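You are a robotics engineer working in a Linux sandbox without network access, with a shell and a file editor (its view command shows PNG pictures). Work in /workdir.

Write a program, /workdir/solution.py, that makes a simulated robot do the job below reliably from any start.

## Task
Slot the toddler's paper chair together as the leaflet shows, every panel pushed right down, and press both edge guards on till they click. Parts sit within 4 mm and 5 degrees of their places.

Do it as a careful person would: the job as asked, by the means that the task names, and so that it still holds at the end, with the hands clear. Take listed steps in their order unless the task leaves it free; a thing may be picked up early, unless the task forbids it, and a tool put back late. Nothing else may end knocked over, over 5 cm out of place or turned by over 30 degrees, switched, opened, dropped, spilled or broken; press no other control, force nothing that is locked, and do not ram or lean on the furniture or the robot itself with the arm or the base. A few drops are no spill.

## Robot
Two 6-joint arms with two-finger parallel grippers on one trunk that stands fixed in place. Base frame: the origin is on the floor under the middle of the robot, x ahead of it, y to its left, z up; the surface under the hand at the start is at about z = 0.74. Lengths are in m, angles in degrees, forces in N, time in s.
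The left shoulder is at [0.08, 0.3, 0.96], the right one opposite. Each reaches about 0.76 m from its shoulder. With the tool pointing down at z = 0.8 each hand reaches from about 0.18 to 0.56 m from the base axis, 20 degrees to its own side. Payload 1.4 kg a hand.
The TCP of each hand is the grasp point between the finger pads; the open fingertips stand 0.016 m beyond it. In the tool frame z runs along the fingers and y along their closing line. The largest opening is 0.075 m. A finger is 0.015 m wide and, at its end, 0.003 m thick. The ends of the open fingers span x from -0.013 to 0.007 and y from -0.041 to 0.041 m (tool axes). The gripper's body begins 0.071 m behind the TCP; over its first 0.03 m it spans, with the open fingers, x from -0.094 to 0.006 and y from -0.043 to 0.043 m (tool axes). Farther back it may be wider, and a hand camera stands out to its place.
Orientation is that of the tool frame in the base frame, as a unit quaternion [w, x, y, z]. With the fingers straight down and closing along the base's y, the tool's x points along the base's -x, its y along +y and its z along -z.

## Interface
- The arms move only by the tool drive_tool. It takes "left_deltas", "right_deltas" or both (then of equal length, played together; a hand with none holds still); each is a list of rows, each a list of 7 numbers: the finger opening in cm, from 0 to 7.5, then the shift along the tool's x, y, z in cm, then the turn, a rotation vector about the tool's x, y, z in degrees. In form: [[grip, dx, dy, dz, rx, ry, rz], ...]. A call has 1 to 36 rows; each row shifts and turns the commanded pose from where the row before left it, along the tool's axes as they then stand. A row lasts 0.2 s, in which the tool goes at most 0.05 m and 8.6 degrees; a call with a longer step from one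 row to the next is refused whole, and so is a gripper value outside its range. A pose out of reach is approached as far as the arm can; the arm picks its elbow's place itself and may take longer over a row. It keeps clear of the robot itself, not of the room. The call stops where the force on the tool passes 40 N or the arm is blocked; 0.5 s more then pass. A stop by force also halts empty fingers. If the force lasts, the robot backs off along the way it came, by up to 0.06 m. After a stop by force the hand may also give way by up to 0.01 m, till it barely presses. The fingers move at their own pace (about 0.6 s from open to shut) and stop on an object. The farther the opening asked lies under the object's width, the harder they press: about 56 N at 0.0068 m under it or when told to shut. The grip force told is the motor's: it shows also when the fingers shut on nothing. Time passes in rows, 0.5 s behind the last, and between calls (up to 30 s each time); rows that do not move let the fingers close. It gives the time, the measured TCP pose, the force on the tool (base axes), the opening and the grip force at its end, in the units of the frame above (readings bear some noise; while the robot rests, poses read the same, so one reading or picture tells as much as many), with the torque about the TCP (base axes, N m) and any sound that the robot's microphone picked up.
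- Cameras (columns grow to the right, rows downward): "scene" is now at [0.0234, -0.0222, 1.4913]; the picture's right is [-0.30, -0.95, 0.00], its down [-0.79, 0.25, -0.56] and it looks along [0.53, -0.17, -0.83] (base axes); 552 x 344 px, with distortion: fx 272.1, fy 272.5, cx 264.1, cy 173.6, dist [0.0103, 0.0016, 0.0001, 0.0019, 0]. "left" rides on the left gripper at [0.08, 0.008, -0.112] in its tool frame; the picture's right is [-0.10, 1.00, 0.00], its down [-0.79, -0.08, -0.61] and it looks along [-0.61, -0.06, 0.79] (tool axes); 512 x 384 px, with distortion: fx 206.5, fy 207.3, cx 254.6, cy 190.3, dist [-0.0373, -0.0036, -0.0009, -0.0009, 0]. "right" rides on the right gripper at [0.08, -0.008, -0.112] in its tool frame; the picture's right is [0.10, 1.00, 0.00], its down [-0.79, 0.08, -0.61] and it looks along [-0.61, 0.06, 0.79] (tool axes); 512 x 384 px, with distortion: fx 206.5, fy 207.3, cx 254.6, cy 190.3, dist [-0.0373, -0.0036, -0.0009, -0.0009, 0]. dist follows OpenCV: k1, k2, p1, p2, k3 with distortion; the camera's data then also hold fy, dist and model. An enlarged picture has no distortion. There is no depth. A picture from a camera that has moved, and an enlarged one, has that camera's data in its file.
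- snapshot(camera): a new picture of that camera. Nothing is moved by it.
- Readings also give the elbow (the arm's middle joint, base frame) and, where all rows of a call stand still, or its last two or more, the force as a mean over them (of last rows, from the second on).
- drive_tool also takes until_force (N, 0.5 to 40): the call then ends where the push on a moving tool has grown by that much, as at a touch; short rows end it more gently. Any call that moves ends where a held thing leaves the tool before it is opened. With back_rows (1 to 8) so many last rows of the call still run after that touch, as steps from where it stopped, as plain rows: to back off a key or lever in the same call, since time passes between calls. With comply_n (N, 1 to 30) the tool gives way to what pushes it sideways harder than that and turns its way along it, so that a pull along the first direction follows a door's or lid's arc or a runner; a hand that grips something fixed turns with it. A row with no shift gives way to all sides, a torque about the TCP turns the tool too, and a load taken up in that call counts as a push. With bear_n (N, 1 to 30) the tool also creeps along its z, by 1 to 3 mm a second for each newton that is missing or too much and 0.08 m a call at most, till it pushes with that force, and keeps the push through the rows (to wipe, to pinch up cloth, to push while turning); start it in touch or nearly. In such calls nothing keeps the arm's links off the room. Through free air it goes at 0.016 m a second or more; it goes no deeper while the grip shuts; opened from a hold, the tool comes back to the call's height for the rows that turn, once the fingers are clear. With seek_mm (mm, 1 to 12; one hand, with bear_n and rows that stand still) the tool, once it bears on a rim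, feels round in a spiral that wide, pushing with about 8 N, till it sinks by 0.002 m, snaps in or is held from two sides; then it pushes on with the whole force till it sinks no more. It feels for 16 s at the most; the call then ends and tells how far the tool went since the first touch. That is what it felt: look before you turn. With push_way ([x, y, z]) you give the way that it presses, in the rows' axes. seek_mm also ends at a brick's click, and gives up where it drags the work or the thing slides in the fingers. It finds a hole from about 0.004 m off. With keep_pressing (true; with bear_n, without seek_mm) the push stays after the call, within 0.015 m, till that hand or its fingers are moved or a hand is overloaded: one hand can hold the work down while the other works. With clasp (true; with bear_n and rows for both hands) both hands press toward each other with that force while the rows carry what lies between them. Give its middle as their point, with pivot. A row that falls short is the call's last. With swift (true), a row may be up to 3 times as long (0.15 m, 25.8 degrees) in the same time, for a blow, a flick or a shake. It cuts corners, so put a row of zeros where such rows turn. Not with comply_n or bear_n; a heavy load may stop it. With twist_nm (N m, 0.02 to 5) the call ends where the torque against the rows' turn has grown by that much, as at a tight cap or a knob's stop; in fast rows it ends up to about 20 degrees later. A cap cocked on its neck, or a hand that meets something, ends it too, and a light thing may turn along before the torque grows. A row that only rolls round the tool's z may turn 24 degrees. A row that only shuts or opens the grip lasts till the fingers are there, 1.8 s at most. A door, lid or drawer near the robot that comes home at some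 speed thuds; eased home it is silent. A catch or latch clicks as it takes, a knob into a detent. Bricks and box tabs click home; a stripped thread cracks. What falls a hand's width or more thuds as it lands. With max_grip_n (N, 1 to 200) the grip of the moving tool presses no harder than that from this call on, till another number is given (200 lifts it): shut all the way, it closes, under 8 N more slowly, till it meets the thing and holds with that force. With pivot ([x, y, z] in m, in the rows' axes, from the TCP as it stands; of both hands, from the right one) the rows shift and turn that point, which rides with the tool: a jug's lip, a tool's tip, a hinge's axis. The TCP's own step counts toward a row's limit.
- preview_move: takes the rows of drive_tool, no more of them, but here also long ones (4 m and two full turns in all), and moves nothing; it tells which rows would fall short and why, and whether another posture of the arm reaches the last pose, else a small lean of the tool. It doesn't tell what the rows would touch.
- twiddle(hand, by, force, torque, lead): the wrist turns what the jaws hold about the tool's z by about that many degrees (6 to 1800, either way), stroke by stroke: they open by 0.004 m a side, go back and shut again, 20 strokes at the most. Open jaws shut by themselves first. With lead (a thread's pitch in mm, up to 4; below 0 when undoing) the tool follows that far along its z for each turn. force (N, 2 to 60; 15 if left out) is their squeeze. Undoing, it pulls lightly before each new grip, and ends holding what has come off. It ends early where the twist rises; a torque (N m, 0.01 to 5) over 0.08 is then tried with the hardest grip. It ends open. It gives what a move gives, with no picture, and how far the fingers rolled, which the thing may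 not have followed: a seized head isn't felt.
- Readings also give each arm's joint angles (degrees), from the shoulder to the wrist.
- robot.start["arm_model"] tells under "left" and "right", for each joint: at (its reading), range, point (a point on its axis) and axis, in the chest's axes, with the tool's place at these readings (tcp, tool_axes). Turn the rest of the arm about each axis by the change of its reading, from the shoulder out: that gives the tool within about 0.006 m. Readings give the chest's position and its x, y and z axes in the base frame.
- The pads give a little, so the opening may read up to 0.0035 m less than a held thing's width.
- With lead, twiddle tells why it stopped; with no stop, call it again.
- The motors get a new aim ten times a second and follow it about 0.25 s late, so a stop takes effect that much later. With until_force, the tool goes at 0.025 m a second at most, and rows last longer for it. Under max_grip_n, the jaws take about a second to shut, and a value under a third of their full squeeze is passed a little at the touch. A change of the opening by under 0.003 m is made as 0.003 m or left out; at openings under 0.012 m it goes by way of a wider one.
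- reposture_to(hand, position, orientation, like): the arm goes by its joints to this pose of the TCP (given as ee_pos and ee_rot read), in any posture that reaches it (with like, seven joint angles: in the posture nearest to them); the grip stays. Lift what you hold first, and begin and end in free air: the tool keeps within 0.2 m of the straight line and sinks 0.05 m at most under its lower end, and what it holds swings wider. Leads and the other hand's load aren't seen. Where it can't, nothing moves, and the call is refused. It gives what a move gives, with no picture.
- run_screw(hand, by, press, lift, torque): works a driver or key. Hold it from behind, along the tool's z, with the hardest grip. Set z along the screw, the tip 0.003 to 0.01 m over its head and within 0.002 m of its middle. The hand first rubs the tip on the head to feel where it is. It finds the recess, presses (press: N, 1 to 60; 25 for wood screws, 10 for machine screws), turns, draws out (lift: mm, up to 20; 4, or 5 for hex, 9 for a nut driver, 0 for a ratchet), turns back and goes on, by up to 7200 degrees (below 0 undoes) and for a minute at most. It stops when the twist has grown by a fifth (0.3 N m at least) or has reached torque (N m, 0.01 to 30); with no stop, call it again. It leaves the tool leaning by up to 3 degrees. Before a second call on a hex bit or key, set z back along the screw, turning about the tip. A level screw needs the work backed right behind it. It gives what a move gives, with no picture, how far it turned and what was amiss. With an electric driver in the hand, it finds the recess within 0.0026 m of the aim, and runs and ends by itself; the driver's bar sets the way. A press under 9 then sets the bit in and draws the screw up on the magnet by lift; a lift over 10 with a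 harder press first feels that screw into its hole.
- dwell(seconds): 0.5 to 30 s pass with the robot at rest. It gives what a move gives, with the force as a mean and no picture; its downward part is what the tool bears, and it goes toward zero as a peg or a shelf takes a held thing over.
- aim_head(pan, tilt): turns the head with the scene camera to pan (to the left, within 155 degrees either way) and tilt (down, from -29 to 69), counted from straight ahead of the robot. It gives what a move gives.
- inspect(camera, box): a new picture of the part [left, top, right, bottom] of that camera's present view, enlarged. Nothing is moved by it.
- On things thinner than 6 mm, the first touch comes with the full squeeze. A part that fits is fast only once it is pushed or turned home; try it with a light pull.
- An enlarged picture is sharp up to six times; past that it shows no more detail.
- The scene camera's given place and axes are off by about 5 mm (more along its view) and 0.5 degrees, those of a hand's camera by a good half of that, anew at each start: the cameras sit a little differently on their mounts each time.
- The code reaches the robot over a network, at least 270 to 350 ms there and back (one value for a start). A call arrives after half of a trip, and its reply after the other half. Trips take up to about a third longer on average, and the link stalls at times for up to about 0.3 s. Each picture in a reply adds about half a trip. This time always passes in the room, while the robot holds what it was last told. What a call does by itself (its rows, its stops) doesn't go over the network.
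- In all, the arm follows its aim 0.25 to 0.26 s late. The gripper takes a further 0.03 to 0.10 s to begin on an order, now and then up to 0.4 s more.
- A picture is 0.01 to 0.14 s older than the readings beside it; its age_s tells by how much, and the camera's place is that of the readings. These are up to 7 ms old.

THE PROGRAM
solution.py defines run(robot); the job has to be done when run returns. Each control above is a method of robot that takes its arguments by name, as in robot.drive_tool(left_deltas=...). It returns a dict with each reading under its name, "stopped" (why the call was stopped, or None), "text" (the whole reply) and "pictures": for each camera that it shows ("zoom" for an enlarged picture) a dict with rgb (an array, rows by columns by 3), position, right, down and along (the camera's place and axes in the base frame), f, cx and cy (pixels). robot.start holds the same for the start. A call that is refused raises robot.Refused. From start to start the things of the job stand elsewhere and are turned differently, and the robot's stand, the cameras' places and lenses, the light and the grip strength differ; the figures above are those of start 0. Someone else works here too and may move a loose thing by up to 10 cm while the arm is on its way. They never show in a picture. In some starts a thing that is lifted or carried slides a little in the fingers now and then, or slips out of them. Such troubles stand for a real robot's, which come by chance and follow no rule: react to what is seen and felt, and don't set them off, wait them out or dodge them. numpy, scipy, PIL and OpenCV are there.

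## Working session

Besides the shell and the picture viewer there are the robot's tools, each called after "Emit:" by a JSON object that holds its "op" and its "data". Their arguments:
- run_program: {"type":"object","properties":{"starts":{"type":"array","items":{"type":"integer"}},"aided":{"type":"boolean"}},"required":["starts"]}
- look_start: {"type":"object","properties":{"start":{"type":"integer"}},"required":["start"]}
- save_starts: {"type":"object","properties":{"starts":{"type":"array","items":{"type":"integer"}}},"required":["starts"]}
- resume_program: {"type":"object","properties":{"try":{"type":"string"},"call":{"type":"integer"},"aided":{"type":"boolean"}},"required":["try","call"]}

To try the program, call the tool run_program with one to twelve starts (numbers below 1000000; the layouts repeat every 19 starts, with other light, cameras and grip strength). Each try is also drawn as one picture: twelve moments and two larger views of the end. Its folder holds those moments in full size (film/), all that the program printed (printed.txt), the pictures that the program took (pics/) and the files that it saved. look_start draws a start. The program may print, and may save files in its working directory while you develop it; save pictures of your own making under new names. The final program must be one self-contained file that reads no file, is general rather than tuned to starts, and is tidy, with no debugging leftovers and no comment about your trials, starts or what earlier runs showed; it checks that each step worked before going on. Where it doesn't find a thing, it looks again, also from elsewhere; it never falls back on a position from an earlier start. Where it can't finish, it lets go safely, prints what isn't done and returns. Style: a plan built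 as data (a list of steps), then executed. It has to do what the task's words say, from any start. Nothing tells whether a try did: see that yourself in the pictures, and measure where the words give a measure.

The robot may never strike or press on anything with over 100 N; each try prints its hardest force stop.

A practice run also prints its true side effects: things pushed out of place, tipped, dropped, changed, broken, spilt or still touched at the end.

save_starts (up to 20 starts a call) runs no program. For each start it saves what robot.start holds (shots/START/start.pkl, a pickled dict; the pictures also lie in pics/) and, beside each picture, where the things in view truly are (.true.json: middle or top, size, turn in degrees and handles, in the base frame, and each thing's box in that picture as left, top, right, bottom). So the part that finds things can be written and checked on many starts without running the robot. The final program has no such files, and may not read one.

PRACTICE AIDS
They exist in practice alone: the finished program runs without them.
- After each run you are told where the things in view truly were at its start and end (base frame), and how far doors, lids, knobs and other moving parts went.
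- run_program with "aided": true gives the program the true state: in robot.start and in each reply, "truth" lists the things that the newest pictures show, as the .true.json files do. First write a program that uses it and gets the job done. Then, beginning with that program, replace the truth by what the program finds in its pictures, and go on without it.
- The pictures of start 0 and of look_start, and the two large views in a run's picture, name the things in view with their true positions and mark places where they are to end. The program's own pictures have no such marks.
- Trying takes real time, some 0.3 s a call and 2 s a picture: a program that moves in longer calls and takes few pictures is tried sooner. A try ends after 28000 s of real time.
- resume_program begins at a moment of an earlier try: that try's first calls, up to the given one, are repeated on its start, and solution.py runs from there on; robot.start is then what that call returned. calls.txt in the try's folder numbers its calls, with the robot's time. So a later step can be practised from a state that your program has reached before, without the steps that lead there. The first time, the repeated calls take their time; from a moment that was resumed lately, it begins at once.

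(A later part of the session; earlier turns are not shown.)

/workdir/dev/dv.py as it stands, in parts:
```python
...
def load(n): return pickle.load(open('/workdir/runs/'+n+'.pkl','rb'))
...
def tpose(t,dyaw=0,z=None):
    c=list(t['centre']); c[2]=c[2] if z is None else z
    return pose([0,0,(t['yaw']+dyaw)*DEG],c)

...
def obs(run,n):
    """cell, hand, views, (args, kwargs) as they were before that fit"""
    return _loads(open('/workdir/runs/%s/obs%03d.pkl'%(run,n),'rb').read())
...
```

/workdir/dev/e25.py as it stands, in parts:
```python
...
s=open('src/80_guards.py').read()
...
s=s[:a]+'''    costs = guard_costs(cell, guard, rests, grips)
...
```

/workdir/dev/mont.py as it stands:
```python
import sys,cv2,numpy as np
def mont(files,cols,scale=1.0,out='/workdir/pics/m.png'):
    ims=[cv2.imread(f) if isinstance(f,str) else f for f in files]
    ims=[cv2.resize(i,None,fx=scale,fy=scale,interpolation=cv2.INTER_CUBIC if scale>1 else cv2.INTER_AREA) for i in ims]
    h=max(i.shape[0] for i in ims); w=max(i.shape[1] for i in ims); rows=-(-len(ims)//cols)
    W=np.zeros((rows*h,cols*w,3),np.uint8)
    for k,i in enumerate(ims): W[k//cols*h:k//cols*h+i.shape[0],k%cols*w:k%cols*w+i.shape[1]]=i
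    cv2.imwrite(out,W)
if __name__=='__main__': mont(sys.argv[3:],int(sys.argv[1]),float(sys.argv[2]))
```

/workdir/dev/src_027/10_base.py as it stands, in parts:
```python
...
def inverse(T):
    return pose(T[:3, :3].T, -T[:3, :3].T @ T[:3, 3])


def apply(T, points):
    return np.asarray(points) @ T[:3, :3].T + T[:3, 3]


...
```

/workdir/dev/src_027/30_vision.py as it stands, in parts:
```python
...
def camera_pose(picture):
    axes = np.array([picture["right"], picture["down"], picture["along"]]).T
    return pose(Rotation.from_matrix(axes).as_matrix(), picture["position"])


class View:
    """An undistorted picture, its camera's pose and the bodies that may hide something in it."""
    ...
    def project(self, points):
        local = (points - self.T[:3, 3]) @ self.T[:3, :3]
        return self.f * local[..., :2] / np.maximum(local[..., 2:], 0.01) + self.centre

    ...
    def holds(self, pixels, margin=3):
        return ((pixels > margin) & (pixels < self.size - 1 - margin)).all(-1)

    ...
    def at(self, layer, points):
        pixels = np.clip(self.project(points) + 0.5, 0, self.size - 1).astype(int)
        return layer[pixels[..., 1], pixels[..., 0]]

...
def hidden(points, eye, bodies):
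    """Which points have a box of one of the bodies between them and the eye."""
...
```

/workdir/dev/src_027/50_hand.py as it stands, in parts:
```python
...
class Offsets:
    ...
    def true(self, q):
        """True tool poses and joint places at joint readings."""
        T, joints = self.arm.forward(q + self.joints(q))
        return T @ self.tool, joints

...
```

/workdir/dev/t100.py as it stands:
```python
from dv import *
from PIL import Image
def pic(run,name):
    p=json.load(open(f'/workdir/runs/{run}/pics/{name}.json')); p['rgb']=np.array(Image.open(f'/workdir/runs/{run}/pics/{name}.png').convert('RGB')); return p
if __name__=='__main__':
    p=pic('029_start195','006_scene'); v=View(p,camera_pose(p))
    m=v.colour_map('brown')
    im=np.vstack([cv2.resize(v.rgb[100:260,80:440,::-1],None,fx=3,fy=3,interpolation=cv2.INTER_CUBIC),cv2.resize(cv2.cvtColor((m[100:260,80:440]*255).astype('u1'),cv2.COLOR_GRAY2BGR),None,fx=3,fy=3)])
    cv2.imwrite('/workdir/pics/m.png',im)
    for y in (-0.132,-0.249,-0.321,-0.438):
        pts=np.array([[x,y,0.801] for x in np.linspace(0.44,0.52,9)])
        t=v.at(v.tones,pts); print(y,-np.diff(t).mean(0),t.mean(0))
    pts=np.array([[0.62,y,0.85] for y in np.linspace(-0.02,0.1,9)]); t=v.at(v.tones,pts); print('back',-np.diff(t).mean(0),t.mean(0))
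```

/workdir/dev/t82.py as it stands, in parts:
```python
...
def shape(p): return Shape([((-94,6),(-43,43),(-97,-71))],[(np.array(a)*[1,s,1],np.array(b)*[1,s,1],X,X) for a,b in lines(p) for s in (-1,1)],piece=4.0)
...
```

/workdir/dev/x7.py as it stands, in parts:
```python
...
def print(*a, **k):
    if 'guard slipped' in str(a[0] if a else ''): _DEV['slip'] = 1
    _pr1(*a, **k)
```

View /workdir/pics/m.png

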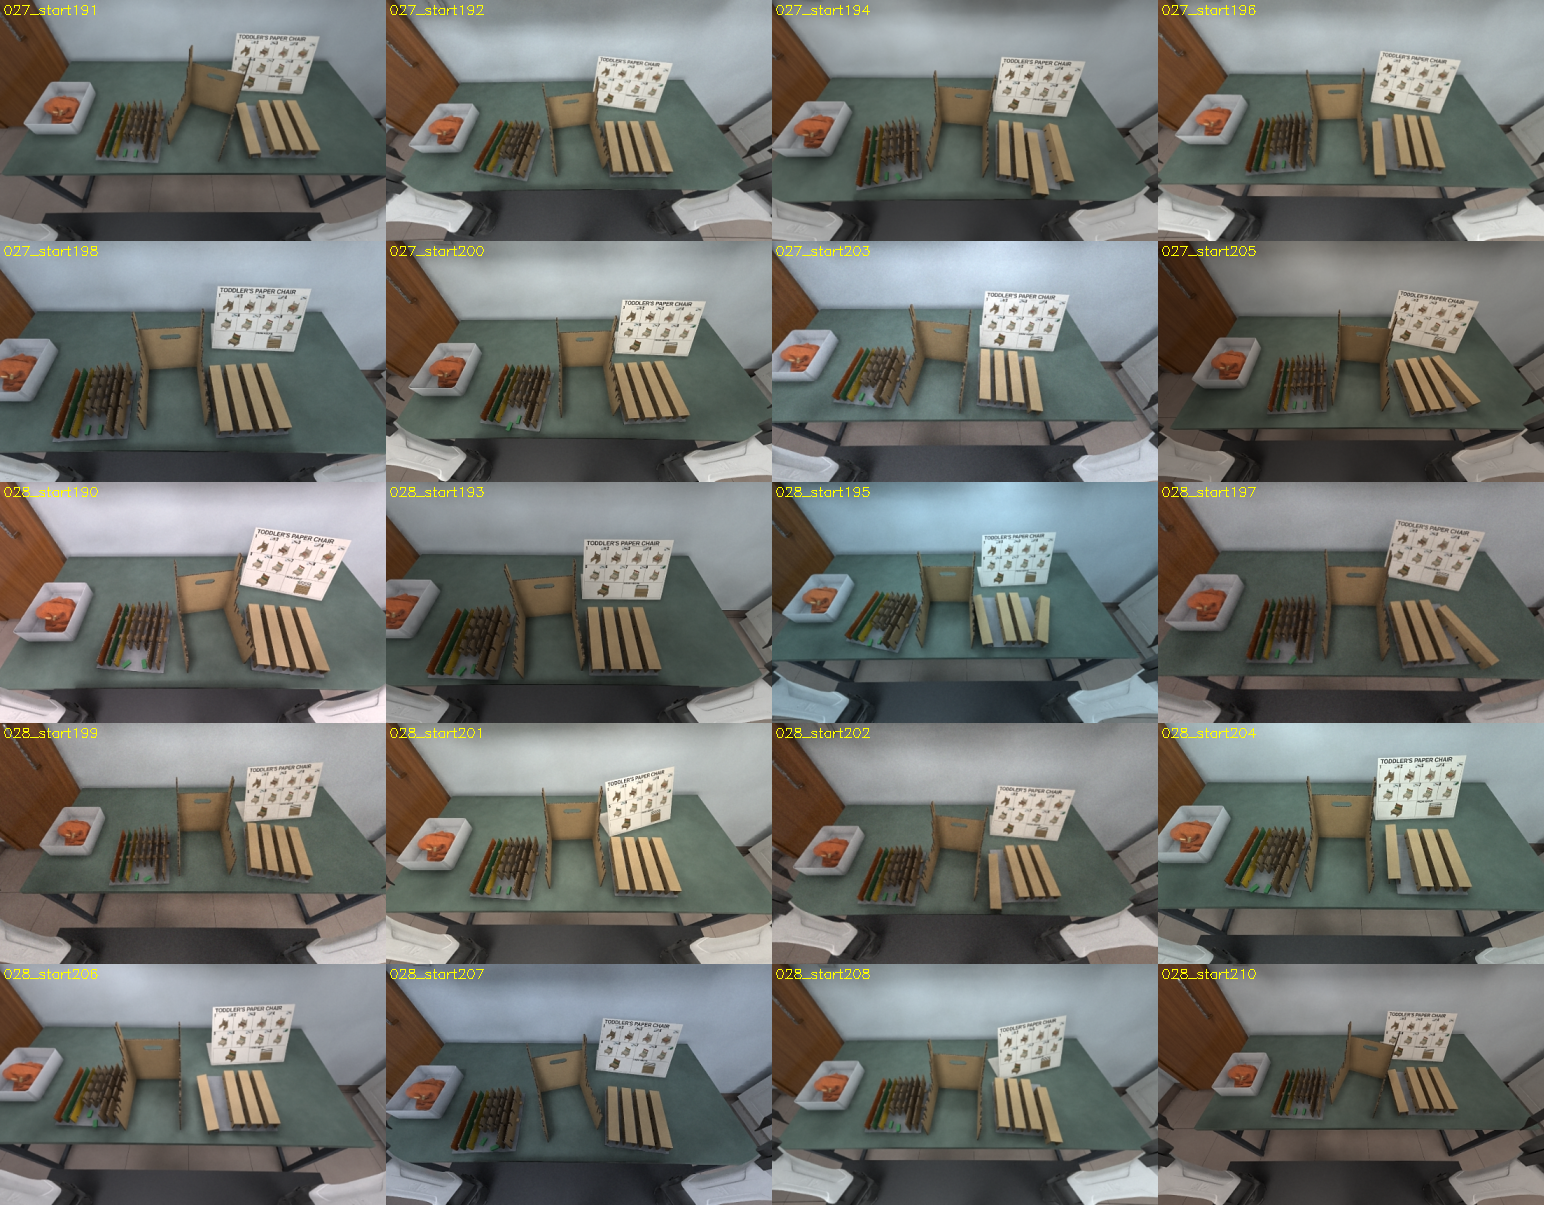

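```bash
cd /workdir/dev; cat > t101.py <<'E'
from dv import *
rows=[]
for d in sorted(glob.glob('/workdir/shots/*'),key=lambda s:int(s.split('/')[-1])):
    st=pickle.load(open(d+'/start.pkl','rb'))
    out=[]
    for cam in ('scene','left','right'):
        p=st['pictures'][cam]; v=View(p,camera_pose(p))
        th=json.load(open(d+f'/pics/000_{cam}.true.json'))['things']
        hue=lambda t:-np.diff(t,axis=-1)
        ch=[t for t in th if t['name']=='seat channel' and t['tilt']<3]
        pts=np.vstack([apply(tpose(t),[[x,0,0.0265] for x in np.linspace(-.1,.1,15)]) for t in ch]) if ch else np.zeros((0,3))
        pts=pts[v.holds(v.project(pts))]
        h=hue(v.at(v.tones,pts)) if len(pts) else np.zeros((0,2))
        h=h[h[:,1]>0.1]
        c=np.median(h,0) if len(h)>4 else [np.nan]*2
        T=v.tones.reshape(-1,3); ok=v.rgb.reshape(-1,3).max(1)<250
        H=hue(T[ok]); b=T[ok].min(1)
        white=np.median(H[b>np.percentile(b,90)],0); med=np.median(H,0)
        out.append(np.r_[c,white,med])
    rows.append(out)
    print(d.split('/')[-1],*[np.round(o,2) for o in out])
R=np.array(rows)
for k,cam in enumerate(('scene','left','right')):
    r=R[:,k]; print(cam,'chan',np.nanmean(r[:,:2],0),np.nanstd(r[:,:2],0),'white',r[:,2:4].mean(0),r[:,2:4].std(0),'med',r[:,4:].mean(0),r[:,4:].std(0),'c-white',np.nanmean(r[:,:2]-r[:,2:4],0),np.nanstd(r[:,:2]-r[:,2:4],0),'c-med',np.nanmean(r[:,:2]-r[:,4:],0),np.nanstd(r[:,:2]-r[:,4:],0))
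E
python3 t101.py
```

```text
0 [ 0.13  0.26 -0.02 -0.   -0.02  0.02] [  nan   nan -0.06 -0.   -0.02  0.07] [ 0.11  0.27 -0.01  0.06  0.08  0.2 ]
1 [ 0.11  0.24 -0.02 -0.02 -0.02 -0.  ] [  nan   nan -0.03 -0.07 -0.    0.  ] [0.16 0.29 0.05 0.08 0.05 0.1 ]
2 [0.18 0.27 0.02 0.   0.03 0.02] [  nan   nan -0.05 -0.03 -0.    0.06] [ 0.12  0.23 -0.06 -0.04  0.1   0.19]
3 [ 0.15  0.23  0.01 -0.    0.01  0.01] [  nan   nan -0.06 -0.06 -0.    0.05] [ 0.16  0.21 -0.02 -0.04  0.04  0.04]
4 [0.15 0.32 0.   0.05 0.   0.06] [  nan   nan -0.05 -0.01  0.    0.08] [0.14 0.27 0.03 0.05 0.14 0.24]
5 [ 0.12  0.24 -0.02 -0.02 -0.03  0.02] [  nan   nan -0.02 -0.04 -0.02  0.02] [ 0.12  0.23 -0.03  0.   -0.02  0.05]
6 [ 0.06  0.22 -0.06 -0.04 -0.07 -0.03] [  nan   nan -0.08 -0.05 -0.04  0.04] [0.12 0.27 0.   0.05 0.04 0.12]
7 [ 0.12  0.24 -0.02 -0.01 -0.02  0.  ] [  nan   nan -0.21 -0.1  -0.17 -0.02] [0.13 0.25 0.02 0.05 0.12 0.23]
8 [ 0.13  0.27 -0.    0.02 -0.01  0.03] [  nan   nan -0.07 -0.03 -0.    0.09] [ 0.11  0.25 -0.08 -0.03 -0.02  0.07]
9 [0.16 0.29 0.02 0.02 0.03 0.05] [  nan   nan -0.02  0.01  0.02  0.09] [0.18 0.29 0.14 0.1  0.07 0.1 ]
10 [0.17 0.27 0.02 0.02 0.01 0.02] [  nan   nan -0.01  0.01  0.03  0.09] [0.18 0.27 0.05 0.05 0.17 0.25]
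11 [ 0.13  0.28 -0.01  0.02 -0.02  0.03] [  nan   nan -0.    0.04  0.04  0.13] [ 0.13  0.29 -0.05  0.01  0.03  0.12]
12 [ 0.12  0.24 -0.01 -0.02 -0.02 -0.01] [  nan   nan -0.06 -0.03 -0.    0.07] [0.13 0.26 0.01 0.05 0.04 0.12]
13 [ 0.1   0.23 -0.02 -0.01 -0.04 -0.  ] [  nan   nan -0.09 -0.04 -0.06  0.03] [ 0.11  0.24  0.    0.04 -0.02  0.07]
14 [ 0.09  0.2  -0.03 -0.03 -0.04 -0.02] [  nan   nan -0.07 -0.04 -0.04  0.03] [ 0.1   0.23 -0.05 -0.02 -0.03  0.05]
15 [ 0.15  0.29 -0.04  0.02 -0.01  0.04] [  nan   nan -0.03 -0.02  0.02  0.06] [0.12 0.26 0.   0.05 0.1  0.21]
16 [ 0.13  0.23 -0.01 -0.02 -0.01 -0.01] [ nan  nan 0.03 0.01 0.04 0.08] [ 0.14  0.23 -0.03 -0.03 -0.    0.05]
17 [ 0.17  0.26  0.03 -0.    0.02  0.01] [  nan   nan -0.03 -0.04  0.03  0.06] [ 0.13  0.26 -0.    0.04  0.03  0.1 ]
18 [ 0.14  0.25  0.   -0.01 -0.01  0.01] [  nan   nan -0.03 -0.01 -0.01  0.07] [ 0.15  0.24 -0.03 -0.04  0.04  0.07]
1000 [ 0.14  0.2  -0.   -0.04 -0.02 -0.04] [  nan   nan -0.05 -0.06  0.    0.02] [ 0.1   0.2  -0.02 -0.    0.03  0.09]
1001 [ 0.11  0.24 -0.03 -0.01 -0.05 -0.  ] [  nan   nan -0.02 -0.02  0.01  0.05] [ 0.11  0.23 -0.    0.03 -0.02  0.05]
1002 [ 0.11  0.21 -0.03 -0.03 -0.07  0.  ] [  nan   nan -0.06 -0.02 -0.03  0.05] [ 0.14  0.22 -0.04 -0.03  0.01  0.05]
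1003 [ 0.09  0.19 -0.04 -0.06 -0.05 -0.05] [  nan   nan -0.1  -0.07 -0.07  0.  ] [0.11 0.23 0.   0.03 0.1  0.18]
1004 [0.17 0.29 0.03 0.02 0.03 0.05] [ nan  nan 0.1  0.06 0.05 0.08] [ 0.15  0.27 -0.02 -0.    0.    0.08]
1005 [ 0.13  0.23 -0.02 -0.02 -0.02 -0.02] [  nan   nan -0.03 -0.01  0.03  0.08] [ 0.16  0.26 -0.    0.03  0.05  0.1 ]
1006 [ 0.13  0.26 -0.04 -0.   -0.01  0.02] [  nan   nan -0.02 -0.   -0.02  0.08] [ 0.14  0.27 -0.03 -0.    0.05  0.11]
1007 [ 0.17  0.28 -0.    0.01  0.03  0.04] [  nan   nan -0.03 -0.01  0.01  0.07] [0.17 0.29 0.06 0.08 0.14 0.2 ]
1008 [ 0.13  0.29 -0.05  0.04 -0.01  0.08] [  nan   nan -0.05  0.01 -0.03  0.08] [ 0.02  0.23 -0.1   0.01 -0.1   0.05]
1009 [ 0.15  0.25  0.01 -0.   -0.    0.  ] [  nan   nan -0.04 -0.01  0.    0.08] [0.15 0.26 0.02 0.05 0.14 0.24]
1010 [ 0.13  0.27 -0.04 -0.   -0.01  0.03] [  nan   nan -0.04  0.    0.04  0.12] [ 0.12  0.26 -0.06 -0.   -0.01  0.08]
1011 [ 0.13  0.21 -0.02 -0.05 -0.03 -0.03] [  nan   nan -0.08 -0.05 -0.02  0.04] [ 0.12  0.21 -0.    0.01  0.12  0.2 ]
1012 [ 0.11  0.24 -0.07 -0.03 -0.04 -0.01] [ nan  nan 0.   0.01 0.02 0.08] [0.14 0.26 0.02 0.04 0.01 0.06]
1013 [ 0.16  0.24  0.02 -0.   -0.    0.04] [  nan   nan -0.24 -0.16 -0.23 -0.08] [0.15 0.22 0.02 0.01 0.06 0.08]
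1014 [ 0.1   0.17 -0.04 -0.07 -0.05 -0.07] [  nan   nan -0.07 -0.1  -0.03 -0.04] [ 0.12  0.17  0.01 -0.02  0.11  0.15]
1015 [0.15 0.27 0.03 0.02 0.02 0.03] [ nan  nan 0.   0.02 0.07 0.16] [ 0.16  0.29 -0.01  0.02  0.05  0.11]
1016 [ 0.11  0.21 -0.03 -0.04 -0.04 -0.04] [  nan   nan -0.05 -0.06 -0.02  0.01] [ 0.12  0.2   0.06  0.   -0.01  0.01]
1017 [ 0.14  0.28 -0.04  0.01  0.    0.03] [  nan   nan -0.03  0.    0.01  0.08] [ 0.11  0.26 -0.01  0.04  0.11  0.24]
1018 [ 0.11  0.24 -0.03 -0.02 -0.03 -0.01] [ nan  nan 0.01 0.05 0.04 0.13] [ 0.16  0.3  -0.02  0.02  0.05  0.13]
1019 [ 0.1   0.26 -0.08 -0.02 -0.03  0.  ] [  nan   nan -0.01 -0.    0.04  0.09] [ 0.1   0.27 -0.02  0.05  0.07  0.2 ]
scene chan [0.13  0.248] [0.026 0.032] white [-0.016 -0.008] [0.026 0.026] med [-0.016  0.008] [0.026 0.031] c-white [0.146 0.256] [0.017 0.012] c-med [0.146 0.24 ] [0.01  0.012]
left chan [nan nan] [nan nan] white [-0.044 -0.025] [0.054 0.042] med [-0.008  0.059] [0.055 0.047] c-white [nan nan] [nan nan] c-med [nan nan] [nan nan]
right chan [0.131 0.25 ] [0.029 0.028] white [-0.005  0.02 ] [0.042 0.035] med [0.049 0.122] [0.058 0.069] c-white [0.136 0.23 ] [0.034 0.028] c-med [0.082 0.128] [0.05  0.065]/workdir/dev/t101.py:24: RuntimeWarning: Mean of empty slice
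  r=R[:,k]; print(cam,'chan',np.nanmean(r[:,:2],0),np.nanstd(r[:,:2],0),'white',r[:,2:4].mean(0),r[:,2:4].std(0),'med',r[:,4:].mean(0),r[:,4:].std(0),'c-white',np.nanmean(r[:,:2]-r[:,2:4],0),np.nanstd(r[:,:2]-r[:,2:4],0),'c-med',np.nanmean(r[:,:2]-r[:,4:],0),np.nanstd(r[:,:2]-r[:,4:],0))
numpy/lib/_nanfunctions_impl.py:2015: RuntimeWarning: Degrees of freedom <= 0 for slice.
  var = nanvar(a, axis=axis, dtype=dtype, out=out, ddof=ddof,
```

```bash
cd /workdir/dev; cat src/50_hand.py
```

```text
# ---------------------------------------------------------------- hands

PARKED = np.array([-65.0, 10, 85, 70, 90, 0]) * DEG
STIFFNESS = np.array([80.0, 80, 80, 10, 10, 10])  # N m per radian
ROW_SHIFT, ROW_TURN = 0.046, 8.0 * DEG


class Trouble(Exception):
    """A step did not go as it should."""


class Unclear(Trouble):
    """The pictures do not show what they should."""


class Missing(Trouble):
    """A part is not found."""


class Clicked(Exception):
    """A held guard has clicked on. Any further move of that hand would take the chair along."""


class Offsets:
    """Learns from pictures how the true joints and tool differ from their readings."""

    TOOL = spread(3, 0.4)

    def __init__(self, arm):
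        self.arm, self.seen = arm, []
        self.postures, self.weights, self.tool = np.zeros((0, 6)), np.zeros((0, 6)), np.eye(4)

    def likeness(self, q, ages):
        apart = ((q[:, None] - self.postures) ** 2).sum(2)
        return DEG ** 2 * (2.0 ** 2 + 0.7 ** 2 * np.exp(-apart / 1.5) + 0.25 ** 2 * np.exp(-apart / 0.3 - ages / 2))

    def joints(self, q):
        q = np.atleast_2d(q)
        return self.likeness(q, np.arange(len(self.postures))[::-1]) @ self.weights

    def true(self, q):
        """True tool poses and joint places at joint readings."""
        T, joints = self.arm.forward(q + self.joints(q))
        return T @ self.tool, joints

    def reading(self, T):
        """The joint readings at which the tool truly has these poses, and the room left to the limits."""
        true, room = self.arm.solve(T @ inverse(self.tool))
        q = true - self.joints(true - self.joints(true))
        return q, np.minimum(room, self.arm.solve(self.arm.forward(q)[0])[1])

    def doubt(self, T):
        """From 0 to 1: how unlike all postures seen so far the one for this pose is."""
        return np.linalg.norm(self.postures - self.reading(T)[0], axis=1).min(initial=1.2) / 1.2

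    def learn(self, q, T, covariance):
        self.seen = self.seen[-39:] + [(q, T, covariance, self.arm.slopes(q))]
        postures, poses, covariances, slopes = (np.array(column) for column in zip(*self.seen))
        count = len(postures)
        self.postures, self.weights, self.tool = postures, np.zeros((count, 6)), np.eye(4)
        alike = self.likeness(postures, abs(np.arange(count)[:, None] - np.arange(count)))
        rows = slopes.reshape(-1, 6)
        gram = rows @ rows.T * np.kron(alike, np.ones((6, 6)))
        gram += np.kron(np.ones((count, count)), np.diag(self.TOOL ** 2))
        noise, pull = block_diag(*(covariances + np.diag(spread(0.3, 0.08) ** 2))), np.zeros((count, 6))
        for _ in range(3):
            guess = self.arm.forward(postures + alike @ self.weights)[0] @ self.tool
            left = np.ravel([twist(A, B) for A, B in zip(guess, poses)]) - noise @ pull.ravel()
            pull += np.linalg.solve(gram + noise, left).reshape(count, 6)
            self.weights = np.einsum("nij,ni->nj", slopes, pull)
            self.tool = moved(np.eye(4), self.TOOL ** 2 * pull.sum(0))


class Hand:
    """An arm with its gripper and camera; hold is the pose of its load in the tool."""

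    def __init__(self, cell, side):
        self.cell, self.side, self.arm = cell, side, Arm(cell.reading, side)
        self.offsets, self.random = Offsets(self.arm), np.random.default_rng(0)
        self.command, self.opening = self.read(), min(0.075, self.tells("opening"))
        self.load, self.hold, self.width, self.last_grip, self.watching = None, None, 0.0, None, None
        self.balked = []  # poses that the open fingers did not get to
        picture = cell.reading["pictures"][side]
        self.camera = View(picture, inverse(self.command) @ camera_pose(picture))

    def tells(self, name):
        return self.cell.reading[f"{self.side}_{name}"]

    def read(self):
        w, *v = self.tells("ee_rot")
        return pose(Rotation.from_quat([*v, w]).as_matrix(), self.tells("ee_pos"))

    def joints(self):
        return self.arm.solve(self.read())[0][0]

    def where(self):
        return self.offsets.true(self.joints())[0][0]

    def align_camera(self):
        """Finds how the camera truly sits on the gripper, from where two of its pictures show the open fingers."""
        given, fingers = self.camera.T, Body("fingers", OPEN_FINGERS, np.eye(4))
        views = [self.camera, View(self.cell.call("snapshot", camera=self.side)["pictures"][self.side], given)]
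        if match(Freedom(views, given, spread(2.7, 0.27)), views, [fingers], (), (1, 1.5), 0.8) < 0.65:
            self.camera.T = given
        print("   camera", self.side, (twist(given, self.camera.T) * [1e3, 1e3, 1e3, 57, 57, 57]).round(1), agreement(views, [fingers], ()))  # dev

    def take(self, part, hold):
        self.load, self.hold, self.width, part.on = part, hold, float(self.tells("opening")), self
        part.T = self.where() @ hold

    def bodies(self, q=None):
        """Gripper, camera and links at these joint readings, or where they are now."""
        q = self.joints() if q is None else q
        T = self.offsets.true(q)[0][0]
        return [Body("hand", hand_shape(self.tells("opening")), T), Body("camera", CAMERA_BOOM, T),
                *self.arm.link_bodies(q + self.offsets.joints(q))]

    def bodies_at(self, *poses):
        return [body for q in self.offsets.reading(np.array(poses))[0] for body in self.bodies(q)]

    # ------------------------------------------------------------ moving

    def rows(self, postures):
        """Rows that lead the command through these joint readings, none of them too long."""
        rows = []
        for T in self.arm.forward(postures)[0]:
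            for count in range(int(max(np.linalg.norm(twist(self.command, T).reshape(2, 3), axis=1)
                                       / [0.049, 8.5 * DEG])) + 1, 0, -1):
                step = twist(self.command, T) / count
                self.command = moved(self.command, step)
                rows.append([self.opening * 100, *(step[:3] * 100).tolist(), *(step[3:] / DEG).tolist()])
        return rows

    def play(self, postures, **options):
        """Moves through joint readings. Returns why the move was stopped, if it was."""
        start, rows, self.watching = self.command, self.rows(postures), None
        for first in range(0, len(rows), 36):
            reply = self.cell.call("drive_tool", **{self.side + "_deltas": rows[first:first + 36]}, **options)
            if "row's line" in (reply["stopped"] or ""):
                way = twist(start, self.command)
                share = twist(start, self.read())[:3] @ way[:3] / max(way[:3] @ way[:3], 1e-9)
                self.command = moved(start, way * share.clip(0, 1))
                return reply["stopped"]
            if reply["stopped"] or "now the measured" in reply["text"] or "out of reach" in reply["text"]:
                self.command = self.read()
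                return reply["stopped"] or "out of reach"
        return None

    def aim(self):
        return self.arm.solve(self.command)[0][0]

    def grip(self, opening, **options):
        self.opening = float(opening)
        self.play(self.aim(), **options)
        return self.tells("opening")

    def straight(self, T, speed=0.1, onward=False, **options):
        """Takes the tool along a line to a true pose; onward keeps the lead that the command has over it."""
        lead = (self.aim() - self.joints()) * onward
        start = self.offsets.true(self.aim() - lead)[0][0]
        way = twist(start, T)
        count = int(max(np.linalg.norm(way[:3]) / speed * 5, np.linalg.norm(way[3:]) / ROW_TURN * 1.5)) + 1
        postures, room = self.offsets.reading(np.array([moved(start, way * k / count) for k in range(1, count + 1)]))
        if room.min() < -1:
            raise Trouble(f"the {self.side} arm cannot reach there")
        return self.play(postures + lead, **options)

    def leaning(self, q, force):
        """The command at which the joints' springs push the tool with a force."""
        true = q + self.offsets.joints(q)[0]
        return q + self.arm.slopes(true)[:3].T @ (force @ self.arm.forward(true)[0][0, :3, :3]) / STIFFNESS

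    def in_range(self, postures):
        """For joint readings along a way: which of them come before the first that is out of the joints' range."""
        return np.cumprod(self.arm.solve(self.arm.forward(postures)[0])[1] > -1) > 0

    def push(self, force):
        """Pushes for a moment on something that holds the tool up."""
        way = np.linspace(self.aim(), self.leaning(self.joints(), force), 30)
        way = way[self.in_range(way)]
        way = np.linspace(way[0], way[-1], max(4, int(self.row_marks(way)[-1]) + 2))
        self.play(np.vstack([way[1:], way[::-1], way[0]]))

    def rise(self, height, **options):
        """Withdraws upward, slanting toward the chair's front as far as the arm's reach demands."""
        ways = [share * height * (Z - slant * self.cell.frame.T[:3, 0])
                for share in (1, 0.6, 0.3) for slant in (0, 0.5, 1.2)]
        rooms = self.offsets.reading(np.array([shift(way) @ self.where() for way in ways]))[1]
        self.withdraw(ways[rooms.clip(None, 1).argmax()], **options)

    def withdraw(self, way, **options):
        """Shifts the tool till the readings show it, however hard the command pressed it against something."""
        goal = shift(way) @ self.where()
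        for _ in range(3):
            if self.straight(goal, **options):
                return
            if (goal - self.where())[:3, 3] @ unit(way) < 0.012:
                return self.take_up_lag()
            self.command = self.read()

    def take_up_lag(self):
        """In free air the command cannot be far from the readings, whatever it was taken to be."""
        lag = twist(self.command, self.read())
        share = np.linalg.norm(lag * [1, 1, 1, 0.2, 0.2, 0.2]) / 0.012
        self.command = moved(self.command, lag * np.clip(share, 0.1, 1))

    def settle(self, T, within=1.0 * MM):
        """Makes up for the joints' friction till the readings put the tool at a true pose."""
        goal = self.offsets.reading(T)[0][0]
        for _ in range(4):
            off = twist(self.where(), T)
            if np.linalg.norm(off * [1, 1, 0.5, 0.1, 0.1, 0.1]) < within:
                break
            self.play(self.aim() + goal - self.joints())

    def row_marks(self, postures):
        """How many rows it takes to each of these closely spaced joint readings."""
        T = self.arm.forward(postures)[0]
        turns = Rotation.from_matrix(T[:-1, :3, :3].transpose(0, 2, 1) @ T[1:, :3, :3]).magnitude()
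        rows = np.max([np.linalg.norm(np.diff(T[:, :3, 3], axis=0), axis=1) / ROW_SHIFT, turns / ROW_TURN,
                       abs(np.diff(postures, axis=0)).max(1) / (10 * DEG)], axis=0)
        return np.r_[0, np.cumsum(rows)]

    def paced(self, corners):
        """Joint readings along a path, one per row, slow at its ends."""
        fine = np.vstack([np.linspace(a, b, 40) for a, b in zip(corners, corners[1:])])
        gone = self.row_marks(fine)
        steps = np.r_[0.5, np.ones(int(gone[-1])), 0.5]
        marks = np.cumsum(steps) * gone[-1] / steps.sum()
        return np.array([np.interp(marks, gone, joint) for joint in fine.T]).T

    def travel(self, goal, opening=None):
        """Goes round everything to joint readings or to a true pose."""
        if goal.ndim == 2:
            (goal,), (room,) = self.offsets.reading(goal)
            if room < -1:
                raise Trouble(f"the {self.side} arm cannot reach there")
        self.opening = self.opening if opening is None else opening
        self.take_up_lag()
        stopped = self.play(self.paced(self.route(self.aim(), goal)))
        if stopped:
            raise Trouble(f"the {self.side} arm was stopped on its way: {stopped}")
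        self.take_up_lag()

    def parked(self):
        return abs(self.aim() - PARKED).max() < 0.1

    def park(self):
        if not self.parked():
            self.travel(PARKED)

    # ------------------------------------------------------------ keeping clear

    def room(self, q, obstacles, balls):
        """How far links, and balls that ride on the tool, keep from the obstacles at these joint readings."""
        T, joints = self.offsets.true(q)
        links, radii = self.arm.link_balls(joints)
        riding = carried(T, balls)
        own = np.linalg.norm(riding[:, ::3, None] - links[:, None, :7], axis=3) - balls[::3, 3, None] - radii[:7]
        ahead = ((joints[:, 3] - joints[:, 0]) * unit(joints[:, 0] - self.arm.base)).sum(1)
        return np.min([clearance(riding, balls[:, 3], obstacles), clearance(links, radii, obstacles),
                       own.min((1, 2)) + 0.01, ahead - 0.07], axis=0)

    def ease(self, *stations, slack=0):
        """For candidate tool poses at several stations, each given with an opening and its obstacles:
        the least room to limits (degrees) and obstacles (mm, plus slack). The fingertips may come closer."""
        least = np.full(len(stations[0][0]), 12.0)
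        for poses, opening, obstacles in stations:
            q, room = self.offsets.reading(poses)
            least, balls = np.minimum(least, room), hand_balls(opening)
            balls[balls[:, 2] > -0.03, 3] -= 10 * MM
            hopeful = np.flatnonzero(least > -3)
            for some in np.array_split(hopeful, len(hopeful) // 100 + 1) if len(hopeful) else ():
                least[some] = np.minimum(least[some], self.room(q[some], obstacles, balls) / MM + slack)
        return least

    def route(self, start, goal, margin=0.09):
        """Corners of a short, low and clear path between two joint readings, with the load over the table if it can."""
        obstacles = self.cell.obstacles(self)
        balls = hand_balls(max(self.opening, self.tells("opening")))
        if self.load:
            riding = self.load.shape.balls
            balls = np.vstack([balls, np.c_[apply(self.hold, riding[:, :3]), riding[:, 3]]])
        ends = np.array([start, goal])
        at_ends = self.room(ends, obstacles, balls) - 2 * MM

        def inland(q):
            """How far beyond the table's edge the middle of the load is, as far as that matters."""
            middles = self.offsets.true(q)[0] @ self.hold[:, 3] if self.load else np.ones((len(q), 1))
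            return np.minimum(middles[:, 0] - self.cell.edge, margin)

        def reached(a, b):
            """The last clear posture on the way from a to b."""
            q = np.linspace(a, b, int(np.linalg.norm((b - a) * [1, 1, 1, 0.7, 0.6, 0.4]) / 0.04) + 2)
            needed = (at_ends + 0.03 * np.linalg.norm(q[:, None] - ends, axis=2)).min(1).clip(None, 0.03)
            needed[inland(q) < inland(ends).min() - 0.02] = np.inf
            for first in range(0, len(q), 10):
                blocked = self.room(q[first:first + 10], obstacles, balls) < needed[first:first + 10]
                if blocked.any():
                    return q[max(0, first + blocked.argmax() - 1)]
            return b

        def clear(path):
            return all(reached(a, b) is b for a, b in zip(path, path[1:]))

        if clear([start, goal]):
            return [start, goal]
        path = explore(self.arm, start, goal, reached, self.random)
        if path:
            return shortened(self.arm, path, clear)
        if self.load and margin > 0:
            return self.route(start, goal, -1)
        if start is not PARKED and goal is not PARKED:
            return self.route(start, PARKED) + self.route(PARKED, goal)[1:]
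        raise Trouble(f"the {self.side} arm finds no clear way")


def explore(arm, start, goal, reached, random):
    """A clear path, found by two trees that grow toward each other."""
    def grow(tree, toward):
        path = min(tree, key=lambda p: np.linalg.norm(p[-1] - toward))
        end = reached(path[-1], toward)
        if end is toward or np.linalg.norm(end - path[-1]) > 0.05:
            path = path + [end]
            tree.append(path)
        return path

    trees, level = [[[start]], [[goal]]], arm.forward([start, goal])[0][:, 2, 3].max()
    for turn in range(600):
        between = start + (goal - start) * random.uniform(-0.1, 1.1)
        targets = (between + random.normal(size=(30, 6)) * min(0.7, 0.15 + turn / 150)).clip(*arm.span)
        heights = arm.forward(targets)[0][:, 2, 3] - level
        near = grow(trees[turn % 2], targets[abs(heights - random.uniform(0, 0.04 + 0.002 * turn)).argmin()])
        far = grow(trees[1 - turn % 2], near[-1])
        if far[-1] is near[-1]:
            return (near + far[-2::-1])[::-1 if turn % 2 else 1]
    return None


def shortened(arm, path, clear):
    """A path with stretches of it replaced by shorter and lower ones that are clear, too."""
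    random = np.random.default_rng(0)

    def cost(corners):
        q = np.vstack([np.linspace(a, b, 8) for a, b in zip(corners, corners[1:])])
        steps = np.diff(np.c_[arm.forward(q)[0][:, :3, 3] * [1, 1, 2], 0.1 * q], axis=0)
        return np.linalg.norm(steps, axis=1).sum() + 0.01 * len(corners)

    for _ in range(150):
        marks = np.sort(random.uniform(-0.5, len(path) - 0.5, 2)).clip(0, len(path) - 1)
        a, b = np.array([np.interp(marks, range(len(path)), joint) for joint in np.transpose(path)]).T
        aside = random.normal(size=(random.integers(2), 6)) * random.uniform(0, 0.25) * np.linalg.norm(b - a)
        stretch = [a, *((a + b) / 2 + aside).clip(*arm.span), b]
        trial = path[:int(np.ceil(marks[0]))] + stretch + path[int(marks[1]) + 1:]
        if cost(trial) < cost(path) and clear(stretch):
            path = trial
    return path
```

```bash
cd /workdir/dev; cat > t102.py <<'E'
from dv import *
from t100 import pic
def hue_of(view,bodies,others):
    pts=np.vstack([apply(b.T,b.shape.inside) for b in bodies if b.colour=='brown'])
    pts=pts[view.holds(view.project(pts))&(apply(inverse(view.T),pts)[:,2]>0.03)]
    pts=pts[~hidden(pts,view.T[:3,3],view.covers)]
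    return (np.median(-np.diff(view.at(view.tones,pts)),0) if len(pts) else np.full(2,np.nan)),len(pts)
for run in ['029_start195','029_start201','029_start208','029_start210','024_start164','024_start170']:
    fs=sorted(glob.glob(f'/workdir/runs/{run}/obs*.pkl'))[::5]
    R={'left':[],'right':[],'scene':[]}
    for f in fs:
        cell,hand,views,_=obs(run,int(f.split('obs')[-1][:-4]))
        h,n=hue_of(views[0],cell.things,[])
        if n>40: R[hand.side].append(h)
        h,n=hue_of(views[-1],cell.things,[])
        if n>40: R['scene'].append(h)
    p=pic(run,'006_scene'); v=View(p,camera_pose(p))
    print(run,'grey',np.median(-np.diff(v.tones.reshape(-1,3)),0),*[(k,len(r),np.mean(r,0),np.std(r,0)) for k,r in R.items()])
E
python3 t102.py | sed 's/array//g'
```

```text
029_start195 grey [-0.168 -0.034] ('left', 7, ([0.184, 0.297], dtype=float32), ([0.01 , 0.032], dtype=float32)) ('right', 5, ([0.16 , 0.305], dtype=float32), ([0.017, 0.021], dtype=float32)) ('scene', 12, ([0.008, 0.196], dtype=float32), ([0.019, 0.024], dtype=float32))
029_start201 grey [-0.02   0.067] ('left', 12, ([0.166, 0.282], dtype=float32), ([0.012, 0.035], dtype=float32)) ('right', 9, ([0.152, 0.286], dtype=float32), ([0.005, 0.011], dtype=float32)) ('scene', 18, ([0.169, 0.293], dtype=float32), ([0.015, 0.02 ], dtype=float32))
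029_start208 grey [-0.061  0.003] ('left', 18, ([0.157, 0.235], dtype=float32), ([0.012, 0.012], dtype=float32)) ('right', 7, ([0.106, 0.247], dtype=float32), ([0.01 , 0.006], dtype=float32)) ('scene', 22, ([0.114, 0.249], dtype=float32), ([0.014, 0.015], dtype=float32))
029_start210 grey [0.029 0.058] ('left', 13, ([0.251, 0.305], dtype=float32), ([0.014, 0.021], dtype=float32)) ('right', 10, ([0.125, 0.229], dtype=float32), ([0.005, 0.006], dtype=float32)) ('scene', 24, ([0.191, 0.283], dtype=float32), ([0.008, 0.013], dtype=float32))
024_start164 grey [-0.068  0.042] ('left', 14, ([0.158, 0.264], dtype=float32), ([0.012, 0.016], dtype=float32)) ('right', 6, ([0.111, 0.229], dtype=float32), ([0.008, 0.005], dtype=float32)) ('scene', 15, ([0.128, 0.257], dtype=float32), ([0.016, 0.013], dtype=float32))
024_start170 grey [-0.02  0.  ] ('left', 13, ([0.162, 0.229], dtype=float32), ([0.013, 0.019], dtype=float32)) ('right', 7, ([0.172, 0.263], dtype=float32), ([0.01 , 0.006], dtype=float32)) ('scene', 18, ([0.167, 0.234], dtype=float32), ([0.015, 0.014], dtype=float32))
```

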